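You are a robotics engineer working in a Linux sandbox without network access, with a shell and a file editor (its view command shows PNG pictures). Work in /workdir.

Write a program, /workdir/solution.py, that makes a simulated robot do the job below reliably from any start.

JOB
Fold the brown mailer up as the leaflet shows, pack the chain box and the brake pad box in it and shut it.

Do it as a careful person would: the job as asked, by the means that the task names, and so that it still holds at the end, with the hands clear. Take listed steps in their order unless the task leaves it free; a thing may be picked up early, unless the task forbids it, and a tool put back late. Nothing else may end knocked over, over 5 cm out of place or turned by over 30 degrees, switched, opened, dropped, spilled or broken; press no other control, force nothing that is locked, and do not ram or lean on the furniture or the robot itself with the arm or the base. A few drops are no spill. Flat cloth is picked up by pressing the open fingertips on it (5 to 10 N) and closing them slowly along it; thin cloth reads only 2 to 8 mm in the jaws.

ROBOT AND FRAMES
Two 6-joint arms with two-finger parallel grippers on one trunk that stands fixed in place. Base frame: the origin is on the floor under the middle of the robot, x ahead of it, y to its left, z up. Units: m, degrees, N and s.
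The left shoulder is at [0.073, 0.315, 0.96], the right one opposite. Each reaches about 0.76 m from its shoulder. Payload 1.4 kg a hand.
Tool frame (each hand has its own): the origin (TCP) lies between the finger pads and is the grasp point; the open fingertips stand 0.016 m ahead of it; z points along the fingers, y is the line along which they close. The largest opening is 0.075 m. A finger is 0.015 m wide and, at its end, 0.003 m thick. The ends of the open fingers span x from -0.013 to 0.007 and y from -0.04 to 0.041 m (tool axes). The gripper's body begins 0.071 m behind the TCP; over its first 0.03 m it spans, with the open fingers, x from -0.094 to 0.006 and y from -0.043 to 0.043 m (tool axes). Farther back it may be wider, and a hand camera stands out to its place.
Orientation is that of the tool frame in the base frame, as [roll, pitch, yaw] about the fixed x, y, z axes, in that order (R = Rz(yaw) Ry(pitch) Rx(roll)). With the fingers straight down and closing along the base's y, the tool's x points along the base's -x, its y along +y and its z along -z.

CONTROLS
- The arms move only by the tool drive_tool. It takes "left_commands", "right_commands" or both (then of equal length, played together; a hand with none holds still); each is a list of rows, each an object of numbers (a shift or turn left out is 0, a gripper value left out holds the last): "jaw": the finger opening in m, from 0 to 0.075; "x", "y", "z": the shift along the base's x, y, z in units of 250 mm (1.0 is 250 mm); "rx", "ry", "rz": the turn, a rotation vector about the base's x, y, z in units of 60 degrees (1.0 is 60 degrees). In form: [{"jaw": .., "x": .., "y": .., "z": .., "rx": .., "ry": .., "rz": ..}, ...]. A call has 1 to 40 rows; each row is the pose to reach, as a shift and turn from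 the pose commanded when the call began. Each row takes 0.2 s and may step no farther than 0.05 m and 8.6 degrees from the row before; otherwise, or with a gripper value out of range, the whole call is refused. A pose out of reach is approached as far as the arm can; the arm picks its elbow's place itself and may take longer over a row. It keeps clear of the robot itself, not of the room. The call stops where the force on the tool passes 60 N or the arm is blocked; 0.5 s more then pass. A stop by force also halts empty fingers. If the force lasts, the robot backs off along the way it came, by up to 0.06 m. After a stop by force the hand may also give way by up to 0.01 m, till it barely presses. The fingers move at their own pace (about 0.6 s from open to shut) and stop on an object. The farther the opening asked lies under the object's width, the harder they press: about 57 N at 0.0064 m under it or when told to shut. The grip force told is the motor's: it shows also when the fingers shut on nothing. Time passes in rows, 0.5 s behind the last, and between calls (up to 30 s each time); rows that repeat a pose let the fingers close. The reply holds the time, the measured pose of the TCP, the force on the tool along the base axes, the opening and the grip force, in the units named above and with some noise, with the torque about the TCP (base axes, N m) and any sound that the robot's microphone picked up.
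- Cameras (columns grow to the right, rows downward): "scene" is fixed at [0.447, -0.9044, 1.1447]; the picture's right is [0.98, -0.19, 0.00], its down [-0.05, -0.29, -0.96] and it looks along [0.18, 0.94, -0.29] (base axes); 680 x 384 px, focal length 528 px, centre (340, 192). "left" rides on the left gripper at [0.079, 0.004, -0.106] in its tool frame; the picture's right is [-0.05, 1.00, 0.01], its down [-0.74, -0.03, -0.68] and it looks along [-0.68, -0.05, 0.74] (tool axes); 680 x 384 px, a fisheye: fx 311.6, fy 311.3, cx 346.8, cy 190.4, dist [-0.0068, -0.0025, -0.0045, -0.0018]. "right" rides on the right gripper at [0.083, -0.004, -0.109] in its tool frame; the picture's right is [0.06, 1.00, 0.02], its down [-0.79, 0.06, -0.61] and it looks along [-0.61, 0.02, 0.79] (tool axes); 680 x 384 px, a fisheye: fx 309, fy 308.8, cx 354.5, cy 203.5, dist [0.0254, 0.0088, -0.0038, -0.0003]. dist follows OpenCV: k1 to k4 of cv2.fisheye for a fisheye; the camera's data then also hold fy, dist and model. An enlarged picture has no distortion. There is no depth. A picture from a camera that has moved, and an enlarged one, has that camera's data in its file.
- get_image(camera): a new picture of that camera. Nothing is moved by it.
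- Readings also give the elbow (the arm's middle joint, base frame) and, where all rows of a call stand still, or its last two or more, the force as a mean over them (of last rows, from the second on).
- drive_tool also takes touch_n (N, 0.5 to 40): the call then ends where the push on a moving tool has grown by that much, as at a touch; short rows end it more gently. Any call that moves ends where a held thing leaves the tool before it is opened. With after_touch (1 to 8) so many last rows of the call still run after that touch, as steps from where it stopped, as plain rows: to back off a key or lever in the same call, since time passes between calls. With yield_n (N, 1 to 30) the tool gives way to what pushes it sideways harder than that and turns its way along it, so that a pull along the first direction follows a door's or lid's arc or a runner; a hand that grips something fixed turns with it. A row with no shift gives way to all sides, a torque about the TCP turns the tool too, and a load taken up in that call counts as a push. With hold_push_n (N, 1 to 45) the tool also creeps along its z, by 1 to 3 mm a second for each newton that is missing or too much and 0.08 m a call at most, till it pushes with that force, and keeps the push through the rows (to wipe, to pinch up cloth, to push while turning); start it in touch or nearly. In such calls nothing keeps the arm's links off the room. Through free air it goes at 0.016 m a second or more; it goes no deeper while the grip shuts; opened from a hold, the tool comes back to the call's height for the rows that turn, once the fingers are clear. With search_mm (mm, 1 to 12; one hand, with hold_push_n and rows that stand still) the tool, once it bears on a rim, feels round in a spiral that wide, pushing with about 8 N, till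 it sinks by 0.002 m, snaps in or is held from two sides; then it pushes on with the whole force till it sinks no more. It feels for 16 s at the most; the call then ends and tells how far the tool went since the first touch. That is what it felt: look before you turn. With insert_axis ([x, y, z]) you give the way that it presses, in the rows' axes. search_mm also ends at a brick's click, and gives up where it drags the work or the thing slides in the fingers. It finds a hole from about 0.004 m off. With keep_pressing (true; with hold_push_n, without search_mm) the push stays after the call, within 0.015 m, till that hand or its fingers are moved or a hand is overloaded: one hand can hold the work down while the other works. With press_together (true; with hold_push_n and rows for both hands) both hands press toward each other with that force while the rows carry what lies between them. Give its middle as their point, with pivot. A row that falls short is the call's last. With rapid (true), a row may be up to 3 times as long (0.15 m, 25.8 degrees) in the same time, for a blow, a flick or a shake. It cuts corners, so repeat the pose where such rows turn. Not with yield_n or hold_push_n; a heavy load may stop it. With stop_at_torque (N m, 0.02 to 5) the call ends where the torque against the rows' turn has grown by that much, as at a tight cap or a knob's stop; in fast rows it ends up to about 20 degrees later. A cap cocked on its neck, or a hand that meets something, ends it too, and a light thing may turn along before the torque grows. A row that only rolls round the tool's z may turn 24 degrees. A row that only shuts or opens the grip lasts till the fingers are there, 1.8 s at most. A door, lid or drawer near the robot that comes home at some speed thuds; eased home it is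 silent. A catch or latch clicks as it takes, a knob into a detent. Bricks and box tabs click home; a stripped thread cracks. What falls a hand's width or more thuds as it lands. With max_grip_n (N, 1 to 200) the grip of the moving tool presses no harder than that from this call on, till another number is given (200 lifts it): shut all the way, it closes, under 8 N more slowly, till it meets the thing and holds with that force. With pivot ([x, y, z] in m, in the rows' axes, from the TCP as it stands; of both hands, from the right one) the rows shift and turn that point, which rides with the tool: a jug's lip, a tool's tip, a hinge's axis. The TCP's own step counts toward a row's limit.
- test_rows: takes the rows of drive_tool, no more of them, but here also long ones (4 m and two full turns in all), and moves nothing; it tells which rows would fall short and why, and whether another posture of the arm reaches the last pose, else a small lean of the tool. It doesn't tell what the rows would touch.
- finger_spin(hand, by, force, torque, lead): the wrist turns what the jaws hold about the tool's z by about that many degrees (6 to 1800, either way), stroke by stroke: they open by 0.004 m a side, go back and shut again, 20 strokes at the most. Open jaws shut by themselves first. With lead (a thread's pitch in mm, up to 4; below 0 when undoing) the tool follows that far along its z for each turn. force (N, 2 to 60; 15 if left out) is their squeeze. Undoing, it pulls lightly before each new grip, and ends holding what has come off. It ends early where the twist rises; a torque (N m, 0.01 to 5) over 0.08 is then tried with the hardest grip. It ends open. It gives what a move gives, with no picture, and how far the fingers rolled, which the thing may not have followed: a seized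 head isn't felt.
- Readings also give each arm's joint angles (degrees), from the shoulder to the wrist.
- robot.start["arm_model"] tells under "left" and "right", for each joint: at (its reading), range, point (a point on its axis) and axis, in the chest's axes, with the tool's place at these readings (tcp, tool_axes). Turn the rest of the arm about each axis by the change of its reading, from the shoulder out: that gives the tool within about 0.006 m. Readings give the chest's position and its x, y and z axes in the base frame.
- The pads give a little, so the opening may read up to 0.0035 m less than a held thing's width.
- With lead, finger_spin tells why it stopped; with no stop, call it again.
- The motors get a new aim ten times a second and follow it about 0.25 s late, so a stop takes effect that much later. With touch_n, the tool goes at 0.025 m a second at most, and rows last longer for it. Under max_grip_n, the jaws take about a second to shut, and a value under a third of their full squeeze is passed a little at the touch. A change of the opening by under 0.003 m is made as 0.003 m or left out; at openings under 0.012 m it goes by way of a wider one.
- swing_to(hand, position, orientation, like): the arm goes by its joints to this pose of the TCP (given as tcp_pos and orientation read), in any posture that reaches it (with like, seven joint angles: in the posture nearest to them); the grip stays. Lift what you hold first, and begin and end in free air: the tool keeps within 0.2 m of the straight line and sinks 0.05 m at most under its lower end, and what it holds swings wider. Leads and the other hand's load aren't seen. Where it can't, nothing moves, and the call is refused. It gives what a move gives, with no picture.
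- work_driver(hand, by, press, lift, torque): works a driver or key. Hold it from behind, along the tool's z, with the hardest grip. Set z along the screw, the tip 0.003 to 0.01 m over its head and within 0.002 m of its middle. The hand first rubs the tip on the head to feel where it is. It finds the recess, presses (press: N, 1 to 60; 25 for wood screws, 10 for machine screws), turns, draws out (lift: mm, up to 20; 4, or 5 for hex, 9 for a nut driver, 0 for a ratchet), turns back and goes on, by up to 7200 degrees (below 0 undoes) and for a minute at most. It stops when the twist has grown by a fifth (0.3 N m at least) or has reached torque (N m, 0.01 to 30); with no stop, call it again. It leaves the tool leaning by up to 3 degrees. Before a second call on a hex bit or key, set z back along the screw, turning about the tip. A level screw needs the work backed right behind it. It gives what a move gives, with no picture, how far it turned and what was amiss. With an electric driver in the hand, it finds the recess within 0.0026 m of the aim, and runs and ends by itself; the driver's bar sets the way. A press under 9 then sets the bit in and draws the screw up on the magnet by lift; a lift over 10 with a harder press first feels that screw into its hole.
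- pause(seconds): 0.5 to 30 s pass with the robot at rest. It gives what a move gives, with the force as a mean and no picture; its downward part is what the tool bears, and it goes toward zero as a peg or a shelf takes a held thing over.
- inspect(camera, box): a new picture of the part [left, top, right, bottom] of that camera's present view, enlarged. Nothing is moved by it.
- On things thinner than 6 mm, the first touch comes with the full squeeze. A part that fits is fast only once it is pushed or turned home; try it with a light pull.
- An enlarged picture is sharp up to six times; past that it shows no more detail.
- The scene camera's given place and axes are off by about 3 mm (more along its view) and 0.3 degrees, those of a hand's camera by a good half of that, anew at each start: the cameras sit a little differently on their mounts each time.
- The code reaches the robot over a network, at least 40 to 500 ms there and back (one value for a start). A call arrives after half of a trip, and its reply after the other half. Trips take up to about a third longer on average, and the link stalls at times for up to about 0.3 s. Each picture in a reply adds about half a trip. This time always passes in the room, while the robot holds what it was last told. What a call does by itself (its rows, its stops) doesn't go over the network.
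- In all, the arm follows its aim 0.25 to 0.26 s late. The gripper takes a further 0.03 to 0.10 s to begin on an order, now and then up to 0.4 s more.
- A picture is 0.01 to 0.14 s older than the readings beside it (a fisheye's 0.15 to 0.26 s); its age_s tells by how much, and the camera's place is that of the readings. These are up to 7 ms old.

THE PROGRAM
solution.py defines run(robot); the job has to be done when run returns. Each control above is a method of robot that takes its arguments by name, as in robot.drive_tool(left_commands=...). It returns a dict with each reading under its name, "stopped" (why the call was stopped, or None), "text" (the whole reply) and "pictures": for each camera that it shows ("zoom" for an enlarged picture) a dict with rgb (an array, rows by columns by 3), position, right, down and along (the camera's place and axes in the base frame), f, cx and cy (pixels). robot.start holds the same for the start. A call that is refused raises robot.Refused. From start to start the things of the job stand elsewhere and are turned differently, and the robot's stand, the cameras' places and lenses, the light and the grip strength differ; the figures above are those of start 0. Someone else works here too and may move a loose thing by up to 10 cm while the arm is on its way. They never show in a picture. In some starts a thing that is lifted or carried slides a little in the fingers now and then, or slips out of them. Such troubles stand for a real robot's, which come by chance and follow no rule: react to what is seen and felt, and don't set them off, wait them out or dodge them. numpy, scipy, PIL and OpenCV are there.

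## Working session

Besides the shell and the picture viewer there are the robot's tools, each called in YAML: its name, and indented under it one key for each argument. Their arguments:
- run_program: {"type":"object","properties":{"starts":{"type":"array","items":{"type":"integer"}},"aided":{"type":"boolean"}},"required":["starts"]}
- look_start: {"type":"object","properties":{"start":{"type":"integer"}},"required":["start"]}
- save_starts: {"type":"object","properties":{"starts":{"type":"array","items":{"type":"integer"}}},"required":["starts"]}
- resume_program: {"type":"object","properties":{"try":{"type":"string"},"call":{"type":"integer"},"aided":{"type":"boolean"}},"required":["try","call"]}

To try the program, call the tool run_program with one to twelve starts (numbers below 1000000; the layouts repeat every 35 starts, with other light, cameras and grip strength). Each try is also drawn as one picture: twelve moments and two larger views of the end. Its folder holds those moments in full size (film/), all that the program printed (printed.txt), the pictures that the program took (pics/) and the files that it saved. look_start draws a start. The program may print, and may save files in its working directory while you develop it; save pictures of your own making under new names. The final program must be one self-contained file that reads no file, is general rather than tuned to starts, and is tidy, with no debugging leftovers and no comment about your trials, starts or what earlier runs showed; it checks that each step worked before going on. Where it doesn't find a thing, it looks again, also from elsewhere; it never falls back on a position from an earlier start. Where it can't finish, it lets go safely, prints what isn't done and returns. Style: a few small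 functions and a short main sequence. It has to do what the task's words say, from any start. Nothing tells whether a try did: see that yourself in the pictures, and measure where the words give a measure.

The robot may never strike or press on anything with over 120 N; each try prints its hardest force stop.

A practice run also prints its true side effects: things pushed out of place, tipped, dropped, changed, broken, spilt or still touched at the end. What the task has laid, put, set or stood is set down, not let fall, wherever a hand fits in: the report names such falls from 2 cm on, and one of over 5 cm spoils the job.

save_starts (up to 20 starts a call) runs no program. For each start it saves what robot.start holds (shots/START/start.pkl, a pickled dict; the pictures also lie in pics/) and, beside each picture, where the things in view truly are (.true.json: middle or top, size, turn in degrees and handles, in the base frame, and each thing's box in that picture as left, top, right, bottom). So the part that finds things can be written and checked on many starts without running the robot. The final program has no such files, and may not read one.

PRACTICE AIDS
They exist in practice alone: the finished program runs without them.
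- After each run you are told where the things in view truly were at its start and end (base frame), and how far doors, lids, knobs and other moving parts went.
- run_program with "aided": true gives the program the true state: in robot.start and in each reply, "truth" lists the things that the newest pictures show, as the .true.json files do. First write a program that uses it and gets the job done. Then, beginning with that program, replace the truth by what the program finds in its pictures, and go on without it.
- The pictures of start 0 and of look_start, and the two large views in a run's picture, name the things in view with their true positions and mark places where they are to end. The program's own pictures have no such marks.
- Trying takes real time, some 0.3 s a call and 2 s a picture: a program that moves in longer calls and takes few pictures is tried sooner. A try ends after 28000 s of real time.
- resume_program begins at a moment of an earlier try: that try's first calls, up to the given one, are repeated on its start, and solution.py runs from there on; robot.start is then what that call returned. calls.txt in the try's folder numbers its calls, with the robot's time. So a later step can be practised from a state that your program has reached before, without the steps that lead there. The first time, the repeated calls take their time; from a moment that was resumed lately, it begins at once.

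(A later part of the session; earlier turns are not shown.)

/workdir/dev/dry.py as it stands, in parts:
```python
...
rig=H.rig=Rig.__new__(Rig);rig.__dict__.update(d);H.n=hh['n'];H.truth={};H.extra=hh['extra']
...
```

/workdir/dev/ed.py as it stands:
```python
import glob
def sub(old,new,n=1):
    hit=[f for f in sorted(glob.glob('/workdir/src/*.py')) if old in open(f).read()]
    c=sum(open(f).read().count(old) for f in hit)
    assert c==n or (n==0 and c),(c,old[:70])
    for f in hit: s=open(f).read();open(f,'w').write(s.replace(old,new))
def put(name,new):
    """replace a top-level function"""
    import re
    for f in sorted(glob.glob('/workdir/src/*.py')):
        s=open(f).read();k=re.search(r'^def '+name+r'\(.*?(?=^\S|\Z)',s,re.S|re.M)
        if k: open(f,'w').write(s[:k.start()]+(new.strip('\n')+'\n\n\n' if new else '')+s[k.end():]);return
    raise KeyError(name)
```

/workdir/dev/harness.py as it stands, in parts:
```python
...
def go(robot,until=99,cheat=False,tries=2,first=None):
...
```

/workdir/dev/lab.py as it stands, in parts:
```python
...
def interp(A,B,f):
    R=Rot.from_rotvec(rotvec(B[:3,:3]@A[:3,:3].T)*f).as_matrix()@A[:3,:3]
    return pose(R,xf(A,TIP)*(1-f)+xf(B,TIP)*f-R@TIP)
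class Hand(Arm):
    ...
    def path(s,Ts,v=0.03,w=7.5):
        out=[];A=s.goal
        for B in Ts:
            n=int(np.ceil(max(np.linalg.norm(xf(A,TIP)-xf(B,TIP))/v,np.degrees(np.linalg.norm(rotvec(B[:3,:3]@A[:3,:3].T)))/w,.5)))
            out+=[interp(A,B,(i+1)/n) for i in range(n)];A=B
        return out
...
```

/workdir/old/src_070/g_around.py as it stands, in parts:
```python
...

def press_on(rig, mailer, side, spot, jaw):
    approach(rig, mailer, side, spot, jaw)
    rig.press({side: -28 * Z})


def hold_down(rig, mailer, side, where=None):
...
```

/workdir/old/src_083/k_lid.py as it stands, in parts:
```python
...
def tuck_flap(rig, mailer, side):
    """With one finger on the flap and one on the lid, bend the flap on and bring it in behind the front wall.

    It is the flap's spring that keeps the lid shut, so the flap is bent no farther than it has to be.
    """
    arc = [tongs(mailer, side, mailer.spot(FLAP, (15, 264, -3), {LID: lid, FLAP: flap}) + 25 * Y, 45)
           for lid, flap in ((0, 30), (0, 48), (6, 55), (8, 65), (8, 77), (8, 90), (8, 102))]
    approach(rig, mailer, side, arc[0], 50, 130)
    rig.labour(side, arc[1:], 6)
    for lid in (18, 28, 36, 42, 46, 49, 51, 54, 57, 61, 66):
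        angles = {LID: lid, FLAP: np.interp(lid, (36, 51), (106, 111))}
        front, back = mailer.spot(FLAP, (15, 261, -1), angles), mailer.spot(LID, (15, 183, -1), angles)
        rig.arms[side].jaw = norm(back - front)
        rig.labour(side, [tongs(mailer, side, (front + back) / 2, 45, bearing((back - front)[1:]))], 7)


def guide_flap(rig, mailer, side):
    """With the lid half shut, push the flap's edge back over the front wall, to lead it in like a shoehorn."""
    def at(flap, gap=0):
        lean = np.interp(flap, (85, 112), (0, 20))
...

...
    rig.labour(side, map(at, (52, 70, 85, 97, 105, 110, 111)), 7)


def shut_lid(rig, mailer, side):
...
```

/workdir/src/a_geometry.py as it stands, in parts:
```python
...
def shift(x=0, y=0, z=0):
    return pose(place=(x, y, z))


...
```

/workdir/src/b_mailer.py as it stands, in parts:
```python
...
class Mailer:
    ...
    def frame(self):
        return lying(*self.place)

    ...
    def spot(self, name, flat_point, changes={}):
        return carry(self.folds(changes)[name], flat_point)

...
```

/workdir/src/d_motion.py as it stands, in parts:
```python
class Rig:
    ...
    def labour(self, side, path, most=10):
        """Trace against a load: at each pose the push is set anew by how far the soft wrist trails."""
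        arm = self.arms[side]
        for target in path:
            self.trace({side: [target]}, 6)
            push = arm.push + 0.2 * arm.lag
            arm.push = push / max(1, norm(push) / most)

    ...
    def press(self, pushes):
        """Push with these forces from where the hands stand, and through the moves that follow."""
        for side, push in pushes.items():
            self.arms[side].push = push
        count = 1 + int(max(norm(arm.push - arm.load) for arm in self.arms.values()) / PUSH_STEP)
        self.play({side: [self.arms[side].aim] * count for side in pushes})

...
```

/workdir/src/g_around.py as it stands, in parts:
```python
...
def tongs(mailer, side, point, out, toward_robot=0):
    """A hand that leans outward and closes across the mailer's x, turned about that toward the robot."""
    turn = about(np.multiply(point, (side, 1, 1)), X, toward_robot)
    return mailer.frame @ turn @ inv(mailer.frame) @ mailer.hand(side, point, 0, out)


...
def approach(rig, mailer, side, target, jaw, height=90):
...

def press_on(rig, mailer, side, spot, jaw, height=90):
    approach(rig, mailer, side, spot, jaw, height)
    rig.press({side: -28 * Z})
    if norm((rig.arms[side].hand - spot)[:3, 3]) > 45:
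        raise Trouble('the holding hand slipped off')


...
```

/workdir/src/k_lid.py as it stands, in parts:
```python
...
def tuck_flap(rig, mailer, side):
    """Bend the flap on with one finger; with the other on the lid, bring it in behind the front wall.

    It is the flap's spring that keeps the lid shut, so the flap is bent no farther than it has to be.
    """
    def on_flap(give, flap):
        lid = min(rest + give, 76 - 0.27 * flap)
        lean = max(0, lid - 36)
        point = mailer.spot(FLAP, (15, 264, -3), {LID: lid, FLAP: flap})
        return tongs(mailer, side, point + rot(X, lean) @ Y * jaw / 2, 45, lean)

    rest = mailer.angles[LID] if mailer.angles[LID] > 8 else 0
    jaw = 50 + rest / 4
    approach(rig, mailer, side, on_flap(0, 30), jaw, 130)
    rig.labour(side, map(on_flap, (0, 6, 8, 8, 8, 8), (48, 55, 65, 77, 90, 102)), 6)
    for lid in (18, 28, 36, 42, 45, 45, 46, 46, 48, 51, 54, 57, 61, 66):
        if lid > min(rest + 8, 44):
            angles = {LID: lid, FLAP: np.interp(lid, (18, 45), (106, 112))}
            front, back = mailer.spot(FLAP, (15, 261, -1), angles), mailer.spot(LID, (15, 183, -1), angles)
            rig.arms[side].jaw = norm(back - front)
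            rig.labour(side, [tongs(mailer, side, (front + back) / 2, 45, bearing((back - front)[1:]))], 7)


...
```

```bash
cd /workdir/dev; K=0 ./tk 085; ./tr 660 674 085_start51 | cut -c1-120
```

```text
5_51 54/47(-1,1) 60/55(-1,0) 60/60(-1,0) 60/60(2,3) 66/60(-1,0) 68/60(-5,-1) 70/60(-3,2) 70/60(-2,1) 72/60(-2,0) 72/60(0,2) 76/60(0,0) 79/60(0,-1) 82/60(0,-1) 85/60(0,0) 87/52(0,3) 87/49(14,10)
5_51 54/49(0,1) 60/55(-1,0) 60/59(-1,0) 62/59(1,2) 66/59(-1,0) 69/59(-4,-1) 71/59(-4,-1) 71/59(-3,1) 71/59(-2,2) 73/59(-1,1) 77/59(0,-1) 80/59(1,0) 83/59(1,-1) 86/59(1,0) 81/49(15,9) 86/46(10,6)
#661 L[-93 -12 56] e[-3 -10 -9] p[0 0 -28] w4 R[186 -14 129] e[1 1 -1] w64 | 
#662 R[16 -44 144] e[1 -1 1] w64 | 
#663 R[16 -45 130] e[1 -1 1] w64 | tf=47
#664 R[15 -49 114] e[0 -1 0] w64 | tf=55 l=60
#665 R[16 -45 112] e[1 -1 0] w64 | tf=60
#666 R[13 -34 112] e[-2 2 3] p[0 1 0] w64 | 
#667 R[16 -28 107] e[1 -1 0] p[0 0 -1] w64 | l=66
#668 R[16 -23 105] e[1 -5 -1] p[0 1 -1] w64 | l=68
#669 R[13 -17 109] e[-2 -3 2] p[-1 2 -1] w48 | l=70
#670 R[15 -17 109] e[0 -2 1] p[0 3 -1] w48 | 
#671 R[15 -17 107] e[0 -2 0] p[0 4 -2] w48 | l=72
#672 R[14 -15 108] e[-1 0 2] p[0 5 -2] w48 | 
#673 R[16 -17 104] e[1 0 0] p[0 5 -3] w49 | l=76
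#674 R[17 -18 100] e[2 0 -1] p[-1 6 -3] w49 | l=79
```

```bash
cd /workdir/dev && cp ../old/src_083/k_lid.py ../src/ && python - <<'E'
from ed import *
sub("(18, 28, 36, 42, 46, 49, 51, 54, 57, 61, 66)","(18, 28, 36, 42, 45, 45, 46, 46, 48, 51, 54, 57, 61, 66)")
sub("np.interp(lid, (36, 51), (106, 111))","np.interp(lid, (18, 45), (106, 112))")
put('guide_flap','''
def guide_flap(rig, mailer, side):
    """With the lid half shut, push the flap's edge back over the front wall and go in there like a shoehorn."""
    def at(flap, gap=0):
        lean = np.interp(flap, (85, 112), (0, 10))
        edge = mailer.spot(FLAP, (-25, 277, 0), {LID: 53, FLAP: flap})
        return tongs(mailer, side, edge - rot(X, lean) @ (0, 39 + gap, min(14, edge[2] - 72)), 38, lean)

    approach(rig, mailer, side, at(52, 15), 70)
    rig.labour(side, [*map(at, (52, 70, 85, 97, 105, 112)), *(shift(z=-down) @ at(118) for down in (2, 9, 17))], 7)
''')
sub("""def press_on(rig, mailer, side, spot, jaw, height=90):
    approach(rig, mailer, side, spot, jaw, height)
    rig.press({side: -28 * Z})
""","""def press_on(rig, mailer, side, spot, jaw):
    \"\"\"Press down; on a wall's top also inward, or the leaning fingers would slide off it.\"\"\"
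    approach(rig, mailer, side, spot, jaw)
    rig.press({side: -28 * Z - 7 * side * mailer.frame[:3, 0] * (spot[2, 3] > 50)})
""")
E
grep -n "press_on(" ../src/*.py | cut -c1-150; cat > ../solution.py <<'E'
import sys;sys.path.insert(0,'/workdir/dev')
from harness import *
def run(robot): go(robot,tries=2)
E
python dry.py 083_start51/651
```

```text
../src/g_around.py:66:def press_on(rig, mailer, side, spot, jaw):
../src/g_around.py:93:        pinch_wall(rig, mailer, side, spot) if jaw is None else press_on(rig, mailer, side, spot, jaw)
../src/i_walls.py:69:    press_on(rig, mailer, -side, tongs(mailer, -side, (-10, 33, CARD + 0.5), 35), 22)
reached S19 @665
calls 665
```

resume_program:
  try: "083_start51"
  call: 651
  aided: true

```text
start 51: the program ran to its end; ended at 1486 s after 39 calls; force stops 0; side effects: none; picture: runs/086_start51/film.png
truly, at the start (base frame, m): brown mailer middle [0.433, -0.044, 0.75], turned -67.0 degrees; chain box middle [0.414, 0.317, 0.758], turned 47.0 degrees; brown mailer inside top [0.437, -0.043, 0.752], turned -67.0 degrees; brake pad box middle [0.432, -0.266, 0.757], turned -72.0 degrees; brown mailer left inner wall middle [0.357, 0.135, 0.75], turned to 0.0 degrees (shut 90.0, open 0.0); brown mailer left wall top middle [0.37, 0.103, 0.75], turned to 0.0 degrees (shut 90.0, open 0.0); brown mailer left outer wall middle [0.384, 0.071, 0.75], turned to -0.0 degrees (shut 90.0, open 0.0); brown mailer left front ear middle [0.311, 0.028, 0.75], turned to -0.0 degrees (shut 90.0, open 0.0); brown mailer left back ear middle [0.466, 0.093, 0.75], turned to 0.0 degrees (shut 90.0, open 0.0); brown mailer front wall middle [0.354, -0.077, 0.75], turned to 0.0 degrees (shut 90.0, open 0.0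); brown mailer left lid wing middle [0.548, 0.119, 0.75], turned to 0.0 degrees (shut 90.0, open 0.0); brown mailer back wall middle [0.512, -0.011, 0.75], turned to -0.0 degrees (shut 90.0, open 0.0); brown mailer lid middle [0.589, 0.022, 0.75], turned to -0.0 degrees (shut 90.0, open 0.0); brown mailer right front ear middle [0.4, -0.182, 0.75], turned to -0.0 degrees (shut 90.0, open 0.0); brown mailer right outer wall middle [0.482, -0.159, 0.75], turned to -0.0 degrees (shut 90.0, open 0.0); brown mailer right back ear middle [0.555, -0.116, 0.75], turned to 0.0 degrees (shut 90.0, open 0.0)
truly, at the end (base frame, m): brown mailer middle [0.44, 0.0, 0.75], turned -88.0 degrees; brown mailer left wall top middle [0.436, 0.09, 0.813], turned to 86.6 degrees (shut 90.0, open 0.0); brown mailer left outer wall middle [0.436, 0.094, 0.782], turned to 89.6 degrees (shut 90.0, open 0.0); brown mailer left lid wing middle [0.437, 0.08, 0.795], turned to 95.3 degrees (shut 90.0, open 0.0); brown mailer left inner wall middle [0.436, 0.087, 0.783], turned to 92.7 degrees (shut 90.0, open 0.0); brown mailer right wall top middle [0.444, -0.09, 0.814], turned to 81.1 degrees (shut 90.0, open 0.0); brown mailer right lid wing middle [0.443, -0.08, 0.795], turned to 94.8 degrees (shut 90.0, open 0.0); brown mailer right outer wall middle [0.444, -0.093, 0.782], turned to 89.6 degrees (shut 90.0, open 0.0); brown mailer lid middle [0.442, 0.0, 0.818], turned to 85.3 degrees (shut 90.0, open 0.0); brown mailer tuck flap middle [0.39, -0.002, 0.795], turned to 93.6 degrees (shut 90.0, open 0.0); brown mailer front wall middle [0.386, -0.002, 0.781], turned to 89.5 degrees (shut 90.0, open 0.0); brown mailer back wall middle [0.494, 0.003, 0.782], turned to 89.3 degrees (shut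 90.0, open 0.0)
truly, parts that move: brown mailer left inner wall turns from 90 (shut) to 0 (open) degrees: 0 at the start, 0 to 92.7 on the way, 92.7 at the end; brown mailer left wall top turns from 90 (shut) to 0 (open) degrees: 0 at the start, 0 to 86.6 on the way, 86.6 at the end; brown mailer left outer wall turns from 90 (shut) to 0 (open) degrees: -0 at the start, -0 to 90.4 on the way, 89.6 at the end; brown mailer left front ear turns from 90 (shut) to 0 (open) degrees: -0 at the start, -0 to -0 on the way, -0 at the end; brown mailer left back ear turns from 90 (shut) to 0 (open) degrees: 0 at the start, 0 to 0 on the way, 0 at the end; brown mailer front wall turns from 90 (shut) to 0 (open) degrees: 0 at the start, 0 to 90.9 on the way, 89.5 at the end; brown mailer left lid wing turns from 90 (shut) to 0 (open) degrees: 0 at the start, 0 to 95.5 on the way, 95.3 at the end; brown mailer back wall turns from 90 (shut) to 0 (open) degrees: -0 at the start, -0 to 89.3 on the way, 89.3 at the end
resume mismatch 0.0
reached S19 @690
```

resume_program:
  try: "083_start46"
  call: 607
  aided: true

```text
start 46: the program ran to its end; ended at 1510 s after 75 calls; force stops 0; side effects: none; picture: runs/087_start46/film.png
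truly, at the start (base frame, m): brown mailer middle [0.388, 0.0, 0.743], turned -80.0 degrees; chain box middle [0.465, 0.323, 0.751], turned -77.0 degrees; brown mailer inside top [0.392, 0.001, 0.745], turned -80.0 degrees; brake pad box middle [0.444, -0.307, 0.75], turned -68.0 degrees; brown mailer right front ear middle [0.326, -0.127, 0.743], turned to -0.0 degrees (shut 90.0, open 0.0); brown mailer front wall middle [0.305, -0.015, 0.743], turned to 0.0 degrees (shut 90.0, open 0.0); brown mailer right outer wall middle [0.411, -0.123, 0.743], turned to -0.0 degrees (shut 90.0, open 0.0); brown mailer right wall top middle [0.417, -0.157, 0.743], turned to 0.0 degrees (shut 90.0, open 0.0); brown mailer left front ear middle [0.285, 0.097, 0.743], turned to -0.0 degrees (shut 90.0, open 0.0); brown mailer right inner wall middle [0.424, -0.191, 0.743], turned to 0.0 degrees (shut 90.0, open 0.0); brown mailer left outer wall middle [0.366, 0.123, 0.743], turned to -0.0 degrees (shut 90.0, open 0.0); brown mailer right back ear middle [0.492, -0.096, 0.743], turned to 0.0 degrees (shut 90.0, open 0.0); brown mailer back wall middle [0.473, 0.016, 0.743], turned to -0.0 degrees (shut 90.0, open 0.0); brown mailer left wall top middle [0.359, 0.157, 0.743], turned to 0.0 degrees (shut 90.0, open 0.0); brown mailer left back ear middle [0.45, 0.127, 0.743], turned to 0.0 degrees (shut 90.0, open 0.0); brown mailer left inner wall middle [0.353, 0.191, 0.743], turned to 0.0 degrees (shut 90.0, open 0.0)
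truly, at the end (base frame, m): brown mailer middle [0.422, 0.011, 0.743], turned -87.0 degrees; chain box middle [0.436, 0.012, 0.754], turned -88.0 degrees; brown mailer inside top [0.426, 0.011, 0.745], turned -87.0 degrees; brake pad box middle [0.429, 0.014, 0.772], turned 92.0 degrees; brown mailer left wall top middle [0.418, 0.101, 0.806], turned to 88.6 degrees (shut 90.0, open 0.0); brown mailer left outer wall middle [0.418, 0.104, 0.775], turned to 89.6 degrees (shut 90.0, open 0.0); brown mailer left inner wall middle [0.418, 0.097, 0.776], turned to 90.8 degrees (shut 90.0, open 0.0); brown mailer left lid wing middle [0.42, 0.091, 0.781], turned to 94.3 degrees (shut 90.0, open 0.0); brown mailer right wall top middle [0.427, -0.079, 0.807], turned to 83.7 degrees (shut 90.0, open 0.0); brown mailer right outer wall middle [0.427, -0.083, 0.775], turned to 89.6 degrees (shut 90.0, open 0.0); brown mailer right lid wing middle [0.427, -0.069, 0.781], turned to 94.3 degrees (shut 90.0, open 0.0); brown mailer right inner wall middle [0.427, -0.076, 0.776], turned to 95.6 degrees (shut 90.0, open 0.0); brown mailer right back ear middle [0.456, -0.078, 0.773], turned to 89.5 degrees (shut 90.0, open 0.0); brown mailer lid middle [0.423, 0.011, 0.804], turned to 91.4 degrees (shut 90.0, open 0.0); brown mailer front wall middle [0.368, 0.008, 0.775], turned to 89.3 degrees (shut 90.0, open 0.0); brown mailer tuck flap middle [0.371, 0.008, 0.774], turned to 88.2 degrees (shut 90.0, open 0.0)
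truly, parts that move: brown mailer right front ear turns from 90 (shut) to 0 (open) degrees: -0 at the start, -0 to -0 on the way, -0 at the end; brown mailer front wall turns from 90 (shut) to 0 (open) degrees: 0 at the start, 0 to 89.6 on the way, 89.3 at the end; brown mailer right outer wall turns from 90 (shut) to 0 (open) degrees: -0 at the start, -0 to 89.6 on the way, 89.6 at the end; brown mailer right wall top turns from 90 (shut) to 0 (open) degrees: 0 at the start, 0 to 83.7 on the way, 83.7 at the end; brown mailer left front ear turns from 90 (shut) to 0 (open) degrees: -0 at the start, -0 to 90 on the way, 90 at the end; brown mailer right inner wall turns from 90 (shut) to 0 (open) degrees: 0 at the start, 0 to 95.6 on the way, 95.6 at the end; brown mailer left outer wall turns from 90 (shut) to 0 (open) degrees: -0 at the start, -0 to 90.4 on the way, 89.6 at the end; brown mailer right back ear turns from 90 (shut) to 0 (open) degrees: 0 at the start, 0 to 89.5 on the way, 89.5 at the end
resume mismatch 0.3
reached S19 @682
```

```bash
cd /workdir/dev; ./tk 087; ./tr 663 686 086_start51 | cut -c1-130
```

```text
7_46 9/96(-3,1) 12/106(2,4) 24/111(1,1) 33/113(0,0) 40/113(-1,-1) 44/114(-1,0) STOP 44/114(-1,-3) 44/114(?,?) 47/112(-2,-2)M+2-2 STOP 47/112(-2,-5) 47/112(-2,-3)M+2-1 STOP 47/110(-1,-3) 50/110(-1,-3) 53/110(0,-3) 56/110(1,-2)M+2-1 59/110(1,-2) 62/108(1,-1) 67/108(0,0)M+2+1
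#663 R[-24 -124 100] e[1 -2 0] w70 | tf=53 l=51
#664 R[-24 -117 84] e[1 -1 0] w70 | tf=71
#665 R[-24 -109 74] e[1 -2 1] p[0 1 0] w70 | tf=84
#666 R[-25 -98 69] e[0 -2 0] p[-1 1 0] w70 | tf=95 l=49
#667 R[-25 -89 68] e[0 0 1] p[-1 2 0] w70 | tf=102 l=47
#668 R[-24 -82 66] e[1 1 1] p[-1 2 -1] w70 | tf=108
#669 R[-25 -77 64] e[0 1 1] p[-1 2 -1] w70 | tf=113
#670 R[-24 -76 57] e[1 2 1] p[-2 2 -1] w70 | tf=116 l=49
#671 R[-25 -77 50] e[0 1 2] p[-2 2 -2] w70 | l=56
#672 L[-87 0 68] e[4 -1 3] w6 R[-26 -76 51] e[-1 2 3] p[-2 2 -2] w70 | M[416 5 -87] tf=112
#673 L[-185 -16 130] e[0 -1 0] w6 R[-29 -74 52] e[-4 4 4] p[-2 2 -2] w70 | M[420 7 -88] tf=111 l=53
#674 L[-185 -15 130] e[0 0 0] w0 | 
#675 L[-61 -2 127] e[1 0 1] w0 | 
#676 L[-58 -9 114] e[4 7 5] w0 R[-28 -75 51] e[-3 3 3] p[-2 2 -2] w70 | M[422 6 -88] tf=109 l=59
#677 L[-58 -13 106] e[4 8 7] p[-1 -1 -1] w0 R[-27 -76 51] e[-2 2 2] p[-2 2 -2] w70 | M[423 6 -86] tf=106 l=65
#678 L[-65 -37 87] e[-3 -12 -4] p[-2 -3 -2] w0 | tf=97 fw=87 l=81
#679 L[-70 -47 81] e[-8 -22 -10] p[-2 -3 -2] w0 R[3 -83 82] e[0 1 -1] w70 | M[422 3 -83] l=80
#680 R[186 -16 131] e[1 -1 1] w70 | 
#681 L[-70 -46 73] e[-8 -18 -8] p[-1 -1 -2] w0 | tf=95 l=83
#682 L[-64 -26 68] e[-2 3 -1] p[0 2 -1] w0 | M[439 -2 -87] tf=93 fw=89 l=86
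#683 L[-75 -40 55] e[-13 -11 -14] p[0 0 -8] w0 | 
#684 L[-77 -41 55] e[-15 -12 -14] p[0 0 -8] w0 | 
#685 L[-63 -32 67] e[-1 -3 -2] w0 | 
#686 L[-184 -16 130] e[1 -1 0] w0 | 
```

```bash
cd /workdir; ls; wc -l src/*; cat dev/stub.py; cat dev/harness.py
```

```text
ck
dev
old
pics
runs
shots
solution.py
src
start0
   86 src/a_geometry.py
  100 src/b_mailer.py
  135 src/c_arm.py
  136 src/d_motion.py
  260 src/e_vision.py
   68 src/f_survey.py
  111 src/g_around.py
  148 src/h_boxes.py
   96 src/i_walls.py
  137 src/j_sides.py
   95 src/k_lid.py
   58 src/l_main.py
 1430 total
import sys;sys.path.insert(0,'/workdir/dev')
from harness import *
def run(robot): go(robot,cheat=False,tries=3)
import sys,pickle,time,glob,os,copy
sys.path.insert(0,'/workdir/dev');import build;build.load(globals())
np.set_printoptions(precision=1,suppress=True,linewidth=220)
SHORT=lambda n:''.join(w[0] for w in n.replace('brown mailer ','').split())
class H: old={}
def autotrace(name,r):
    if not getattr(H,'m',None) or not hasattr(H,'G'): return
    fr=sys._getframe(2);st=[]
    while fr:
        n=fr.f_code.co_name
        if n not in('call','play','g','<lambda>','<module>','_run_code','_run_module_as_main','run'): st.append(n)
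        fr=fr.f_back
    old=H.old;ch=[]
    new={SHORT(n):t['now'] for n,t in H.truth.items() if 'now' in t}
    if 'brown mailer' in H.truth:
        p=true_place();new['tilt']=H.truth['brown mailer'].get('tilt',0)
        if abs(p-old.get('M',0)).max()>1.6: old['M']=p;ch.append(f'M{p.round().astype(int)}')
    for k,v in new.items():
        if abs(v-old.get(k,0))>1.5: old[k]=v;ch.append(f'{k}={v:.0f}')
    F=inv(H.m.frame);hs=[]
    if 'left_joint angles' in r:
        for a in H.rig.arms.values():
            a.read(r);P=(F@a.hand)[:3,3]
            if norm(np.r_[P,a.opening]-old.get(a.name,0))>1:
                old[a.name]=np.r_[P,a.opening];hs.append(f"{a.name[0].upper()}{P.round().astype(int)} e{(F@(a.hand-a.goal))[:3,3].round().astype(int)} p{(F[:3,:3]@a.load).round().astype(int)} w{a.opening:.0f}")
    with open('trace.txt','a') as f: f.write(re.sub(r' +',' ',f"#{H.n} {'/'.join(st[::-1][-3:])} {' '.join(hs)} | {' '.join(ch)}\n").replace('[ ','[').replace(' p[0 0 0]',''))
def autock(r):
    if not getattr(H,'m',None) or not hasattr(H,'G') or 'left_joint angles' not in r: return
    for a in H.rig.arms.values(): a.read(r)
    key=np.r_[H.t,H.rig.arms[LEFT].joints,H.rig.arms[RIGHT].joints]
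    d={k:v for k,v in H.rig.__dict__.items() if k!='robot'}
    with open('ck.pkl','ab') as f: pickle.dump((key,d,H.m,{k:getattr(H,k,None) for k in('n','G','scene','z0','extra','old','step')}),f)
def stream(f):
    with open(f,'rb') as g:
        while g.peek(1): yield pickle.load(g)
class Proxy:
    def __init__(s,robot): s._r=robot; s.start=robot.start; s.Refused=robot.Refused; H.n=0; H.last=robot.start; H.truth={}; H.shots=0;s.note(robot.start)
    def note(s,r):
        if 'time_s' in r: H.t=r['time_s']
        H.truth={t['name'].replace('lid wing','wing'):t for t in r.get('truth',[])}
    def __getattr__(s,name):
        f=getattr(s._r,name)
        def g(**kw):
            r=f(**kw); H.n+=1; H.last=r; s.note(r); autotrace(name,r); autock(r)
            if name in('drive_tool','pause','swing_to'):
                extra=[l for l in r['text'].split('\n') if not l.startswith(('left_','right_','chest','time_s','left joints','right joints','stops so far')) and l.strip()]
                if extra: open('trace.txt','a').write(f'#{H.n} x >> '+' | '.join(extra)[:160]+'\n');note(f'  >>#{H.n} '+' | '.join(extra)[:200].replace('leant on something, up to','leant').replace('out of reach, approached as far as the arm can','OOR'))
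            return r
        return g
_look=Rig.look
def look(self,side):
    v=_look(self,side);v.n=H.n
    m=getattr(H,'m',None)
    pickle.dump(dict(pic=v.picture,arm=v.arm,truth=H.truth,old=dict(H.old),G=getattr(H,'G',None),m=m,ask=getattr(H,'ask',None),step=getattr(H,'step',-1),by=sys._getframe(1).f_code.co_name),open(f'v{H.n:04d}.pkl','wb'))
    return v
Rig.look=look
def tpose(t): return lying(*1000*np.array(t['centre'][:2]),t['yaw'])
def flat(T): return np.r_[T[:2,3],bearing(T[:,0])]
def true_place(name='brown mailer'):
    return flat(H.G@tpose(H.truth[name]))
def sync(m=None,angles=True):
    m=m or H.m
    if 'brown mailer' in H.truth: m.place=true_place()
    for n,t in H.truth.items():
        k=n.replace('brown mailer ','')
        if angles and k in m.angles and 'now' in t: m.angles[k]=t['now']
def state():
    out=''
    if 'brown mailer' in H.truth: out=f"M{flat(inv(H.m.frame)@lying(*true_place()))}"+(f" tilt{H.truth['brown mailer']['tilt']}" if H.truth['brown mailer'].get('tilt') else '')
    return out+' '+' '.join(f"{SHORT(n)}={t['now']:.0f}" for n,t in sorted(H.truth.items()) if abs(t.get('now',0))>.5)
def log(msg,*sides):
    F=inv(H.m.frame);o=[]
    for s in sides:
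        a=H.rig.arms[s];o.append(f"{a.name[0]}{(F@a.hand)[:3,3]} e{(F@(a.hand-a.goal))[:3,3]} F{(F[:3,:3]@a.force).round().astype(int)} w{a.opening:.1f}")
    print(f'#{H.n} {msg}',*o,state())
def mark(name): print(f'CK {name} call {H.n} t={H.t}')
def begin(robot):
    p=Proxy(robot)
    if robot.start['time_s']>1:
        rig=Rig.__new__(Rig);rig.robot=p;H.rig=rig
        key=np.r_[H.t,np.array(robot.start['left_joint angles'])[JOINTS],np.array(robot.start['right_joint angles'])[JOINTS]]
        C=[pickle.load(open(f,'rb')) for f in glob.glob('/workdir/ck/*.pkl') if abs(float(os.path.basename(f).split('_')[0])-H.t)<20]
        for f in sorted(glob.glob('/workdir/runs/*/ck.pkl'))[::-1]:
            if any(norm(c[0]-key)<.2 for c in C): break
            C+=[c for c in stream(f) if abs(c[0][0]-H.t)<5]
        k,d,H.m,h=min(C[::-1],key=lambda c:norm(c[0]-key));print('resume mismatch',norm(k-key).round(2))
        rig.__dict__.update(d)
        for a,b in h.items(): setattr(H,a,b)
        N=[int(l.split()[0]) for f in sorted(glob.glob('/workdir/runs/*/calls.txt')) for l in open(f) if l.split()[1:2]==[f'{H.t:.1f}'] and abs(int(l.split()[0])-H.n)<4]
        if N: H.n=N[-1]
        for a in rig.arms.values():
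            if not hasattr(a,'push'): a.push=a.load=np.zeros(3)
        return rig,H.m
    rig=H.rig=Rig(p);H.scene={k:v for k,v in robot.start['pictures']['scene'].items() if k!='rgb'};H.m=None
    m,sights=survey(rig);H.m=m;H.sights=sights;H.G=np.eye(4);H.z0=740
    if 'brown mailer' in H.truth: H.G=m.frame@inv(tpose(H.truth['brown mailer']));H.z0=1000*H.truth['brown mailer']['foot_top_z'][0]
    E=np.array([(m.frame@c@inv(v.arm.mount)-v.placed(v.arm.errors)@inv(v.arm.mount))[:3,3] for v,c,w in sights])
    note('survey',len(sights),m.place,'res',E.std(0).round(2).tolist(),'G',flat(H.G),'cpu',round(time.process_time()))
    return rig,m
def save(im,msg=''):
    im=np.ascontiguousarray(im[...,::-1]).astype('uint8'); cv2.putText(im,f'{H.shots} {msg}',(5,20),0,.6,(0,255,255),2); cv2.imwrite(f's{H.shots:03d}.png',im); H.shots+=1
def shot(msg='',P=(0,20,50),half=150):
    sc=H.scene;d=(carry(inv(H.G)@H.m.frame,P)+H.z0*Z)/1000-sc['position'];z=d@sc['along'];u=sc['cx']+sc['f']*(d@sc['right'])/z;v=sc['cy']+sc['f']*(d@sc['down'])/z;w=sc['f']*half/1000/z
    save(H.rig.robot.inspect(camera='scene',box=[u-w,v-w,u+w,v+w])['pictures']['zoom']['rgb'],msg)
def peek(side,msg=''): save(H.rig.look(side).picture['rgb'],msg)
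import re
def row_to(side,T):
    arm=H.rig.arms[side];q,mg=arm.solve(T,arm.aim);tcp=arm.chain(q)[0]@inv(TIPS);b=arm.order@inv(TIPS)
    return dict(zip(('x','y','z','rx','ry','rz','jaw'),map(float,(*(tcp-b)[:3,3]/250,*untwist(tcp@inv(b))[3:]/60,min(arm.jaw,75)/1000))))
def probe(side,T):
    t=H.rig.robot.test_rows(**{H.rig.arms[side].name+'_commands':[row_to(side,T)]})['text']
    k=re.search(r'short by ([\d.]+) m',t)
    return (1000*float(k.group(1)) if k else 0),t
def zoom(side,P,half=40,msg=''):
    v=_look(H.rig,side);W=carry(H.m.frame,P);u=v.pixels(W);w=310*half/norm(W-v.camera[:3,3])
    save(H.rig.robot.inspect(camera=v.arm.name,box=[u[0]-w*1.7,u[1]-w,u[0]+w*1.7,u[1]+w])['pictures']['zoom']['rgb'],msg)
def ang(*names): return [next((t['now'] for n,t in H.truth.items() if SHORT(n)==k and 'now' in t),np.nan) for k in names]
def tab(msg,s='r'):
    a=ang(s+'ow',s+'wt',s+'iw');p=H.m.spot(INNER[1],(226.3,0,1.5),dict(zip((OUTER[1],RIM[1],INNER[1]),np.nan_to_num(a))))
    print(H.n,msg,a,ang('fw','bw'),f'tab {p[0]:.2f} {p[2]:.2f}')

def note(*a):
    with open('log.txt','a') as f: print(*a,file=f)
def true_angle(n): return H.truth.get('brown mailer '+n,{}).get('now',H.old.get(SHORT(n),0)) if n!=FLOOR else H.old.get('tilt',0)
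_observe=observe
def observe(rig,m,side,*a,**k):
    expected=dict(m.hoped);H.ask=(H.n,expected);n0=H.n;err=''
    try: _observe(rig,m,side,*a,**k)
    except Trouble as e:
        if not H.cheat: note('  observe failed');raise
        err='FAILED';m.angles.update(expected);m.hoped={}
    if 'brown mailer' in H.truth:
        loose=[n for n,v in m.angles.items() if v%90 or n in expected]
        note(f'  #{H.n} see{(m.place-true_place()).round(1)}',*[f'{SHORT(n)}={m.angles[n]:.0f}/{true_angle(n):.0f}' for n in loose],err)
        if H.cheat:
            if not true_angle(FLOOR): m.place=true_place()
            for n in loose: m.angles[n]=true_angle(n)+1e-3
def go(robot,until=99,cheat=False,tries=2,first=None):
    rig,m=begin(robot);H.cheat=cheat;m.__dict__.setdefault('hoped',{})
    for i in range(first if first is not None else getattr(H,'step',None) or 0,min(until,len(STEPS))):
        what,step,*args=STEPS[i];H.step=i;autock(H.last);note(f'S{i} @{H.n} {what}');H.tries=0
        def logged(*a):
            H.tries+=1
            if H.tries>max(tries,4*(i<3)): raise StopIteration
            try: ok=step(*a)
            except (Trouble,rig.robot.Refused) as e: note(f'  trouble @{H.n}',str(e)[:150]);shot(f'S{i}');raise
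            if not ok and step is not square_blank: note(f'  not done @{H.n}',m.place,state());shot(f'S{i}')
            return ok
        try: attempt(rig,m,what,logged,*args)
        except (Trouble,StopIteration) as e: print(f'FAILED S{i} {what} @{H.n}',e);return
    H.step=i+1;autock(H.last);print(f'reached S{i+1} @{H.n}')
def layout(robot):
    return min([int(d.split("/")[-2]) for d in glob.glob("/workdir/shots/*/start.pkl")],key=lambda n:norm(np.subtract(pickle.load(open(f'/workdir/shots/{n}/start.pkl','rb'))['pictures']['scene']['position'],robot.start['pictures']['scene']['position'])))
def sabotage(name,old,new):
    """the first call of a function runs with a changed source"""
    good=globals()[name];s=re.search(r'^def '+name+r'\(.*?(?=^\S)',build.source(),re.S|re.M)[0];assert old in s
    g={};exec(s.replace(old,new),globals(),g);used=[]
    def once(*a):
        if used: return good(*a)
        used.append(1);note('  SABOTAGE',name);return g[name](*a)
    globals()[name]=once
    STEPS[:]=[(w,once if f is good else f,*a) for w,f,*a in STEPS]
```

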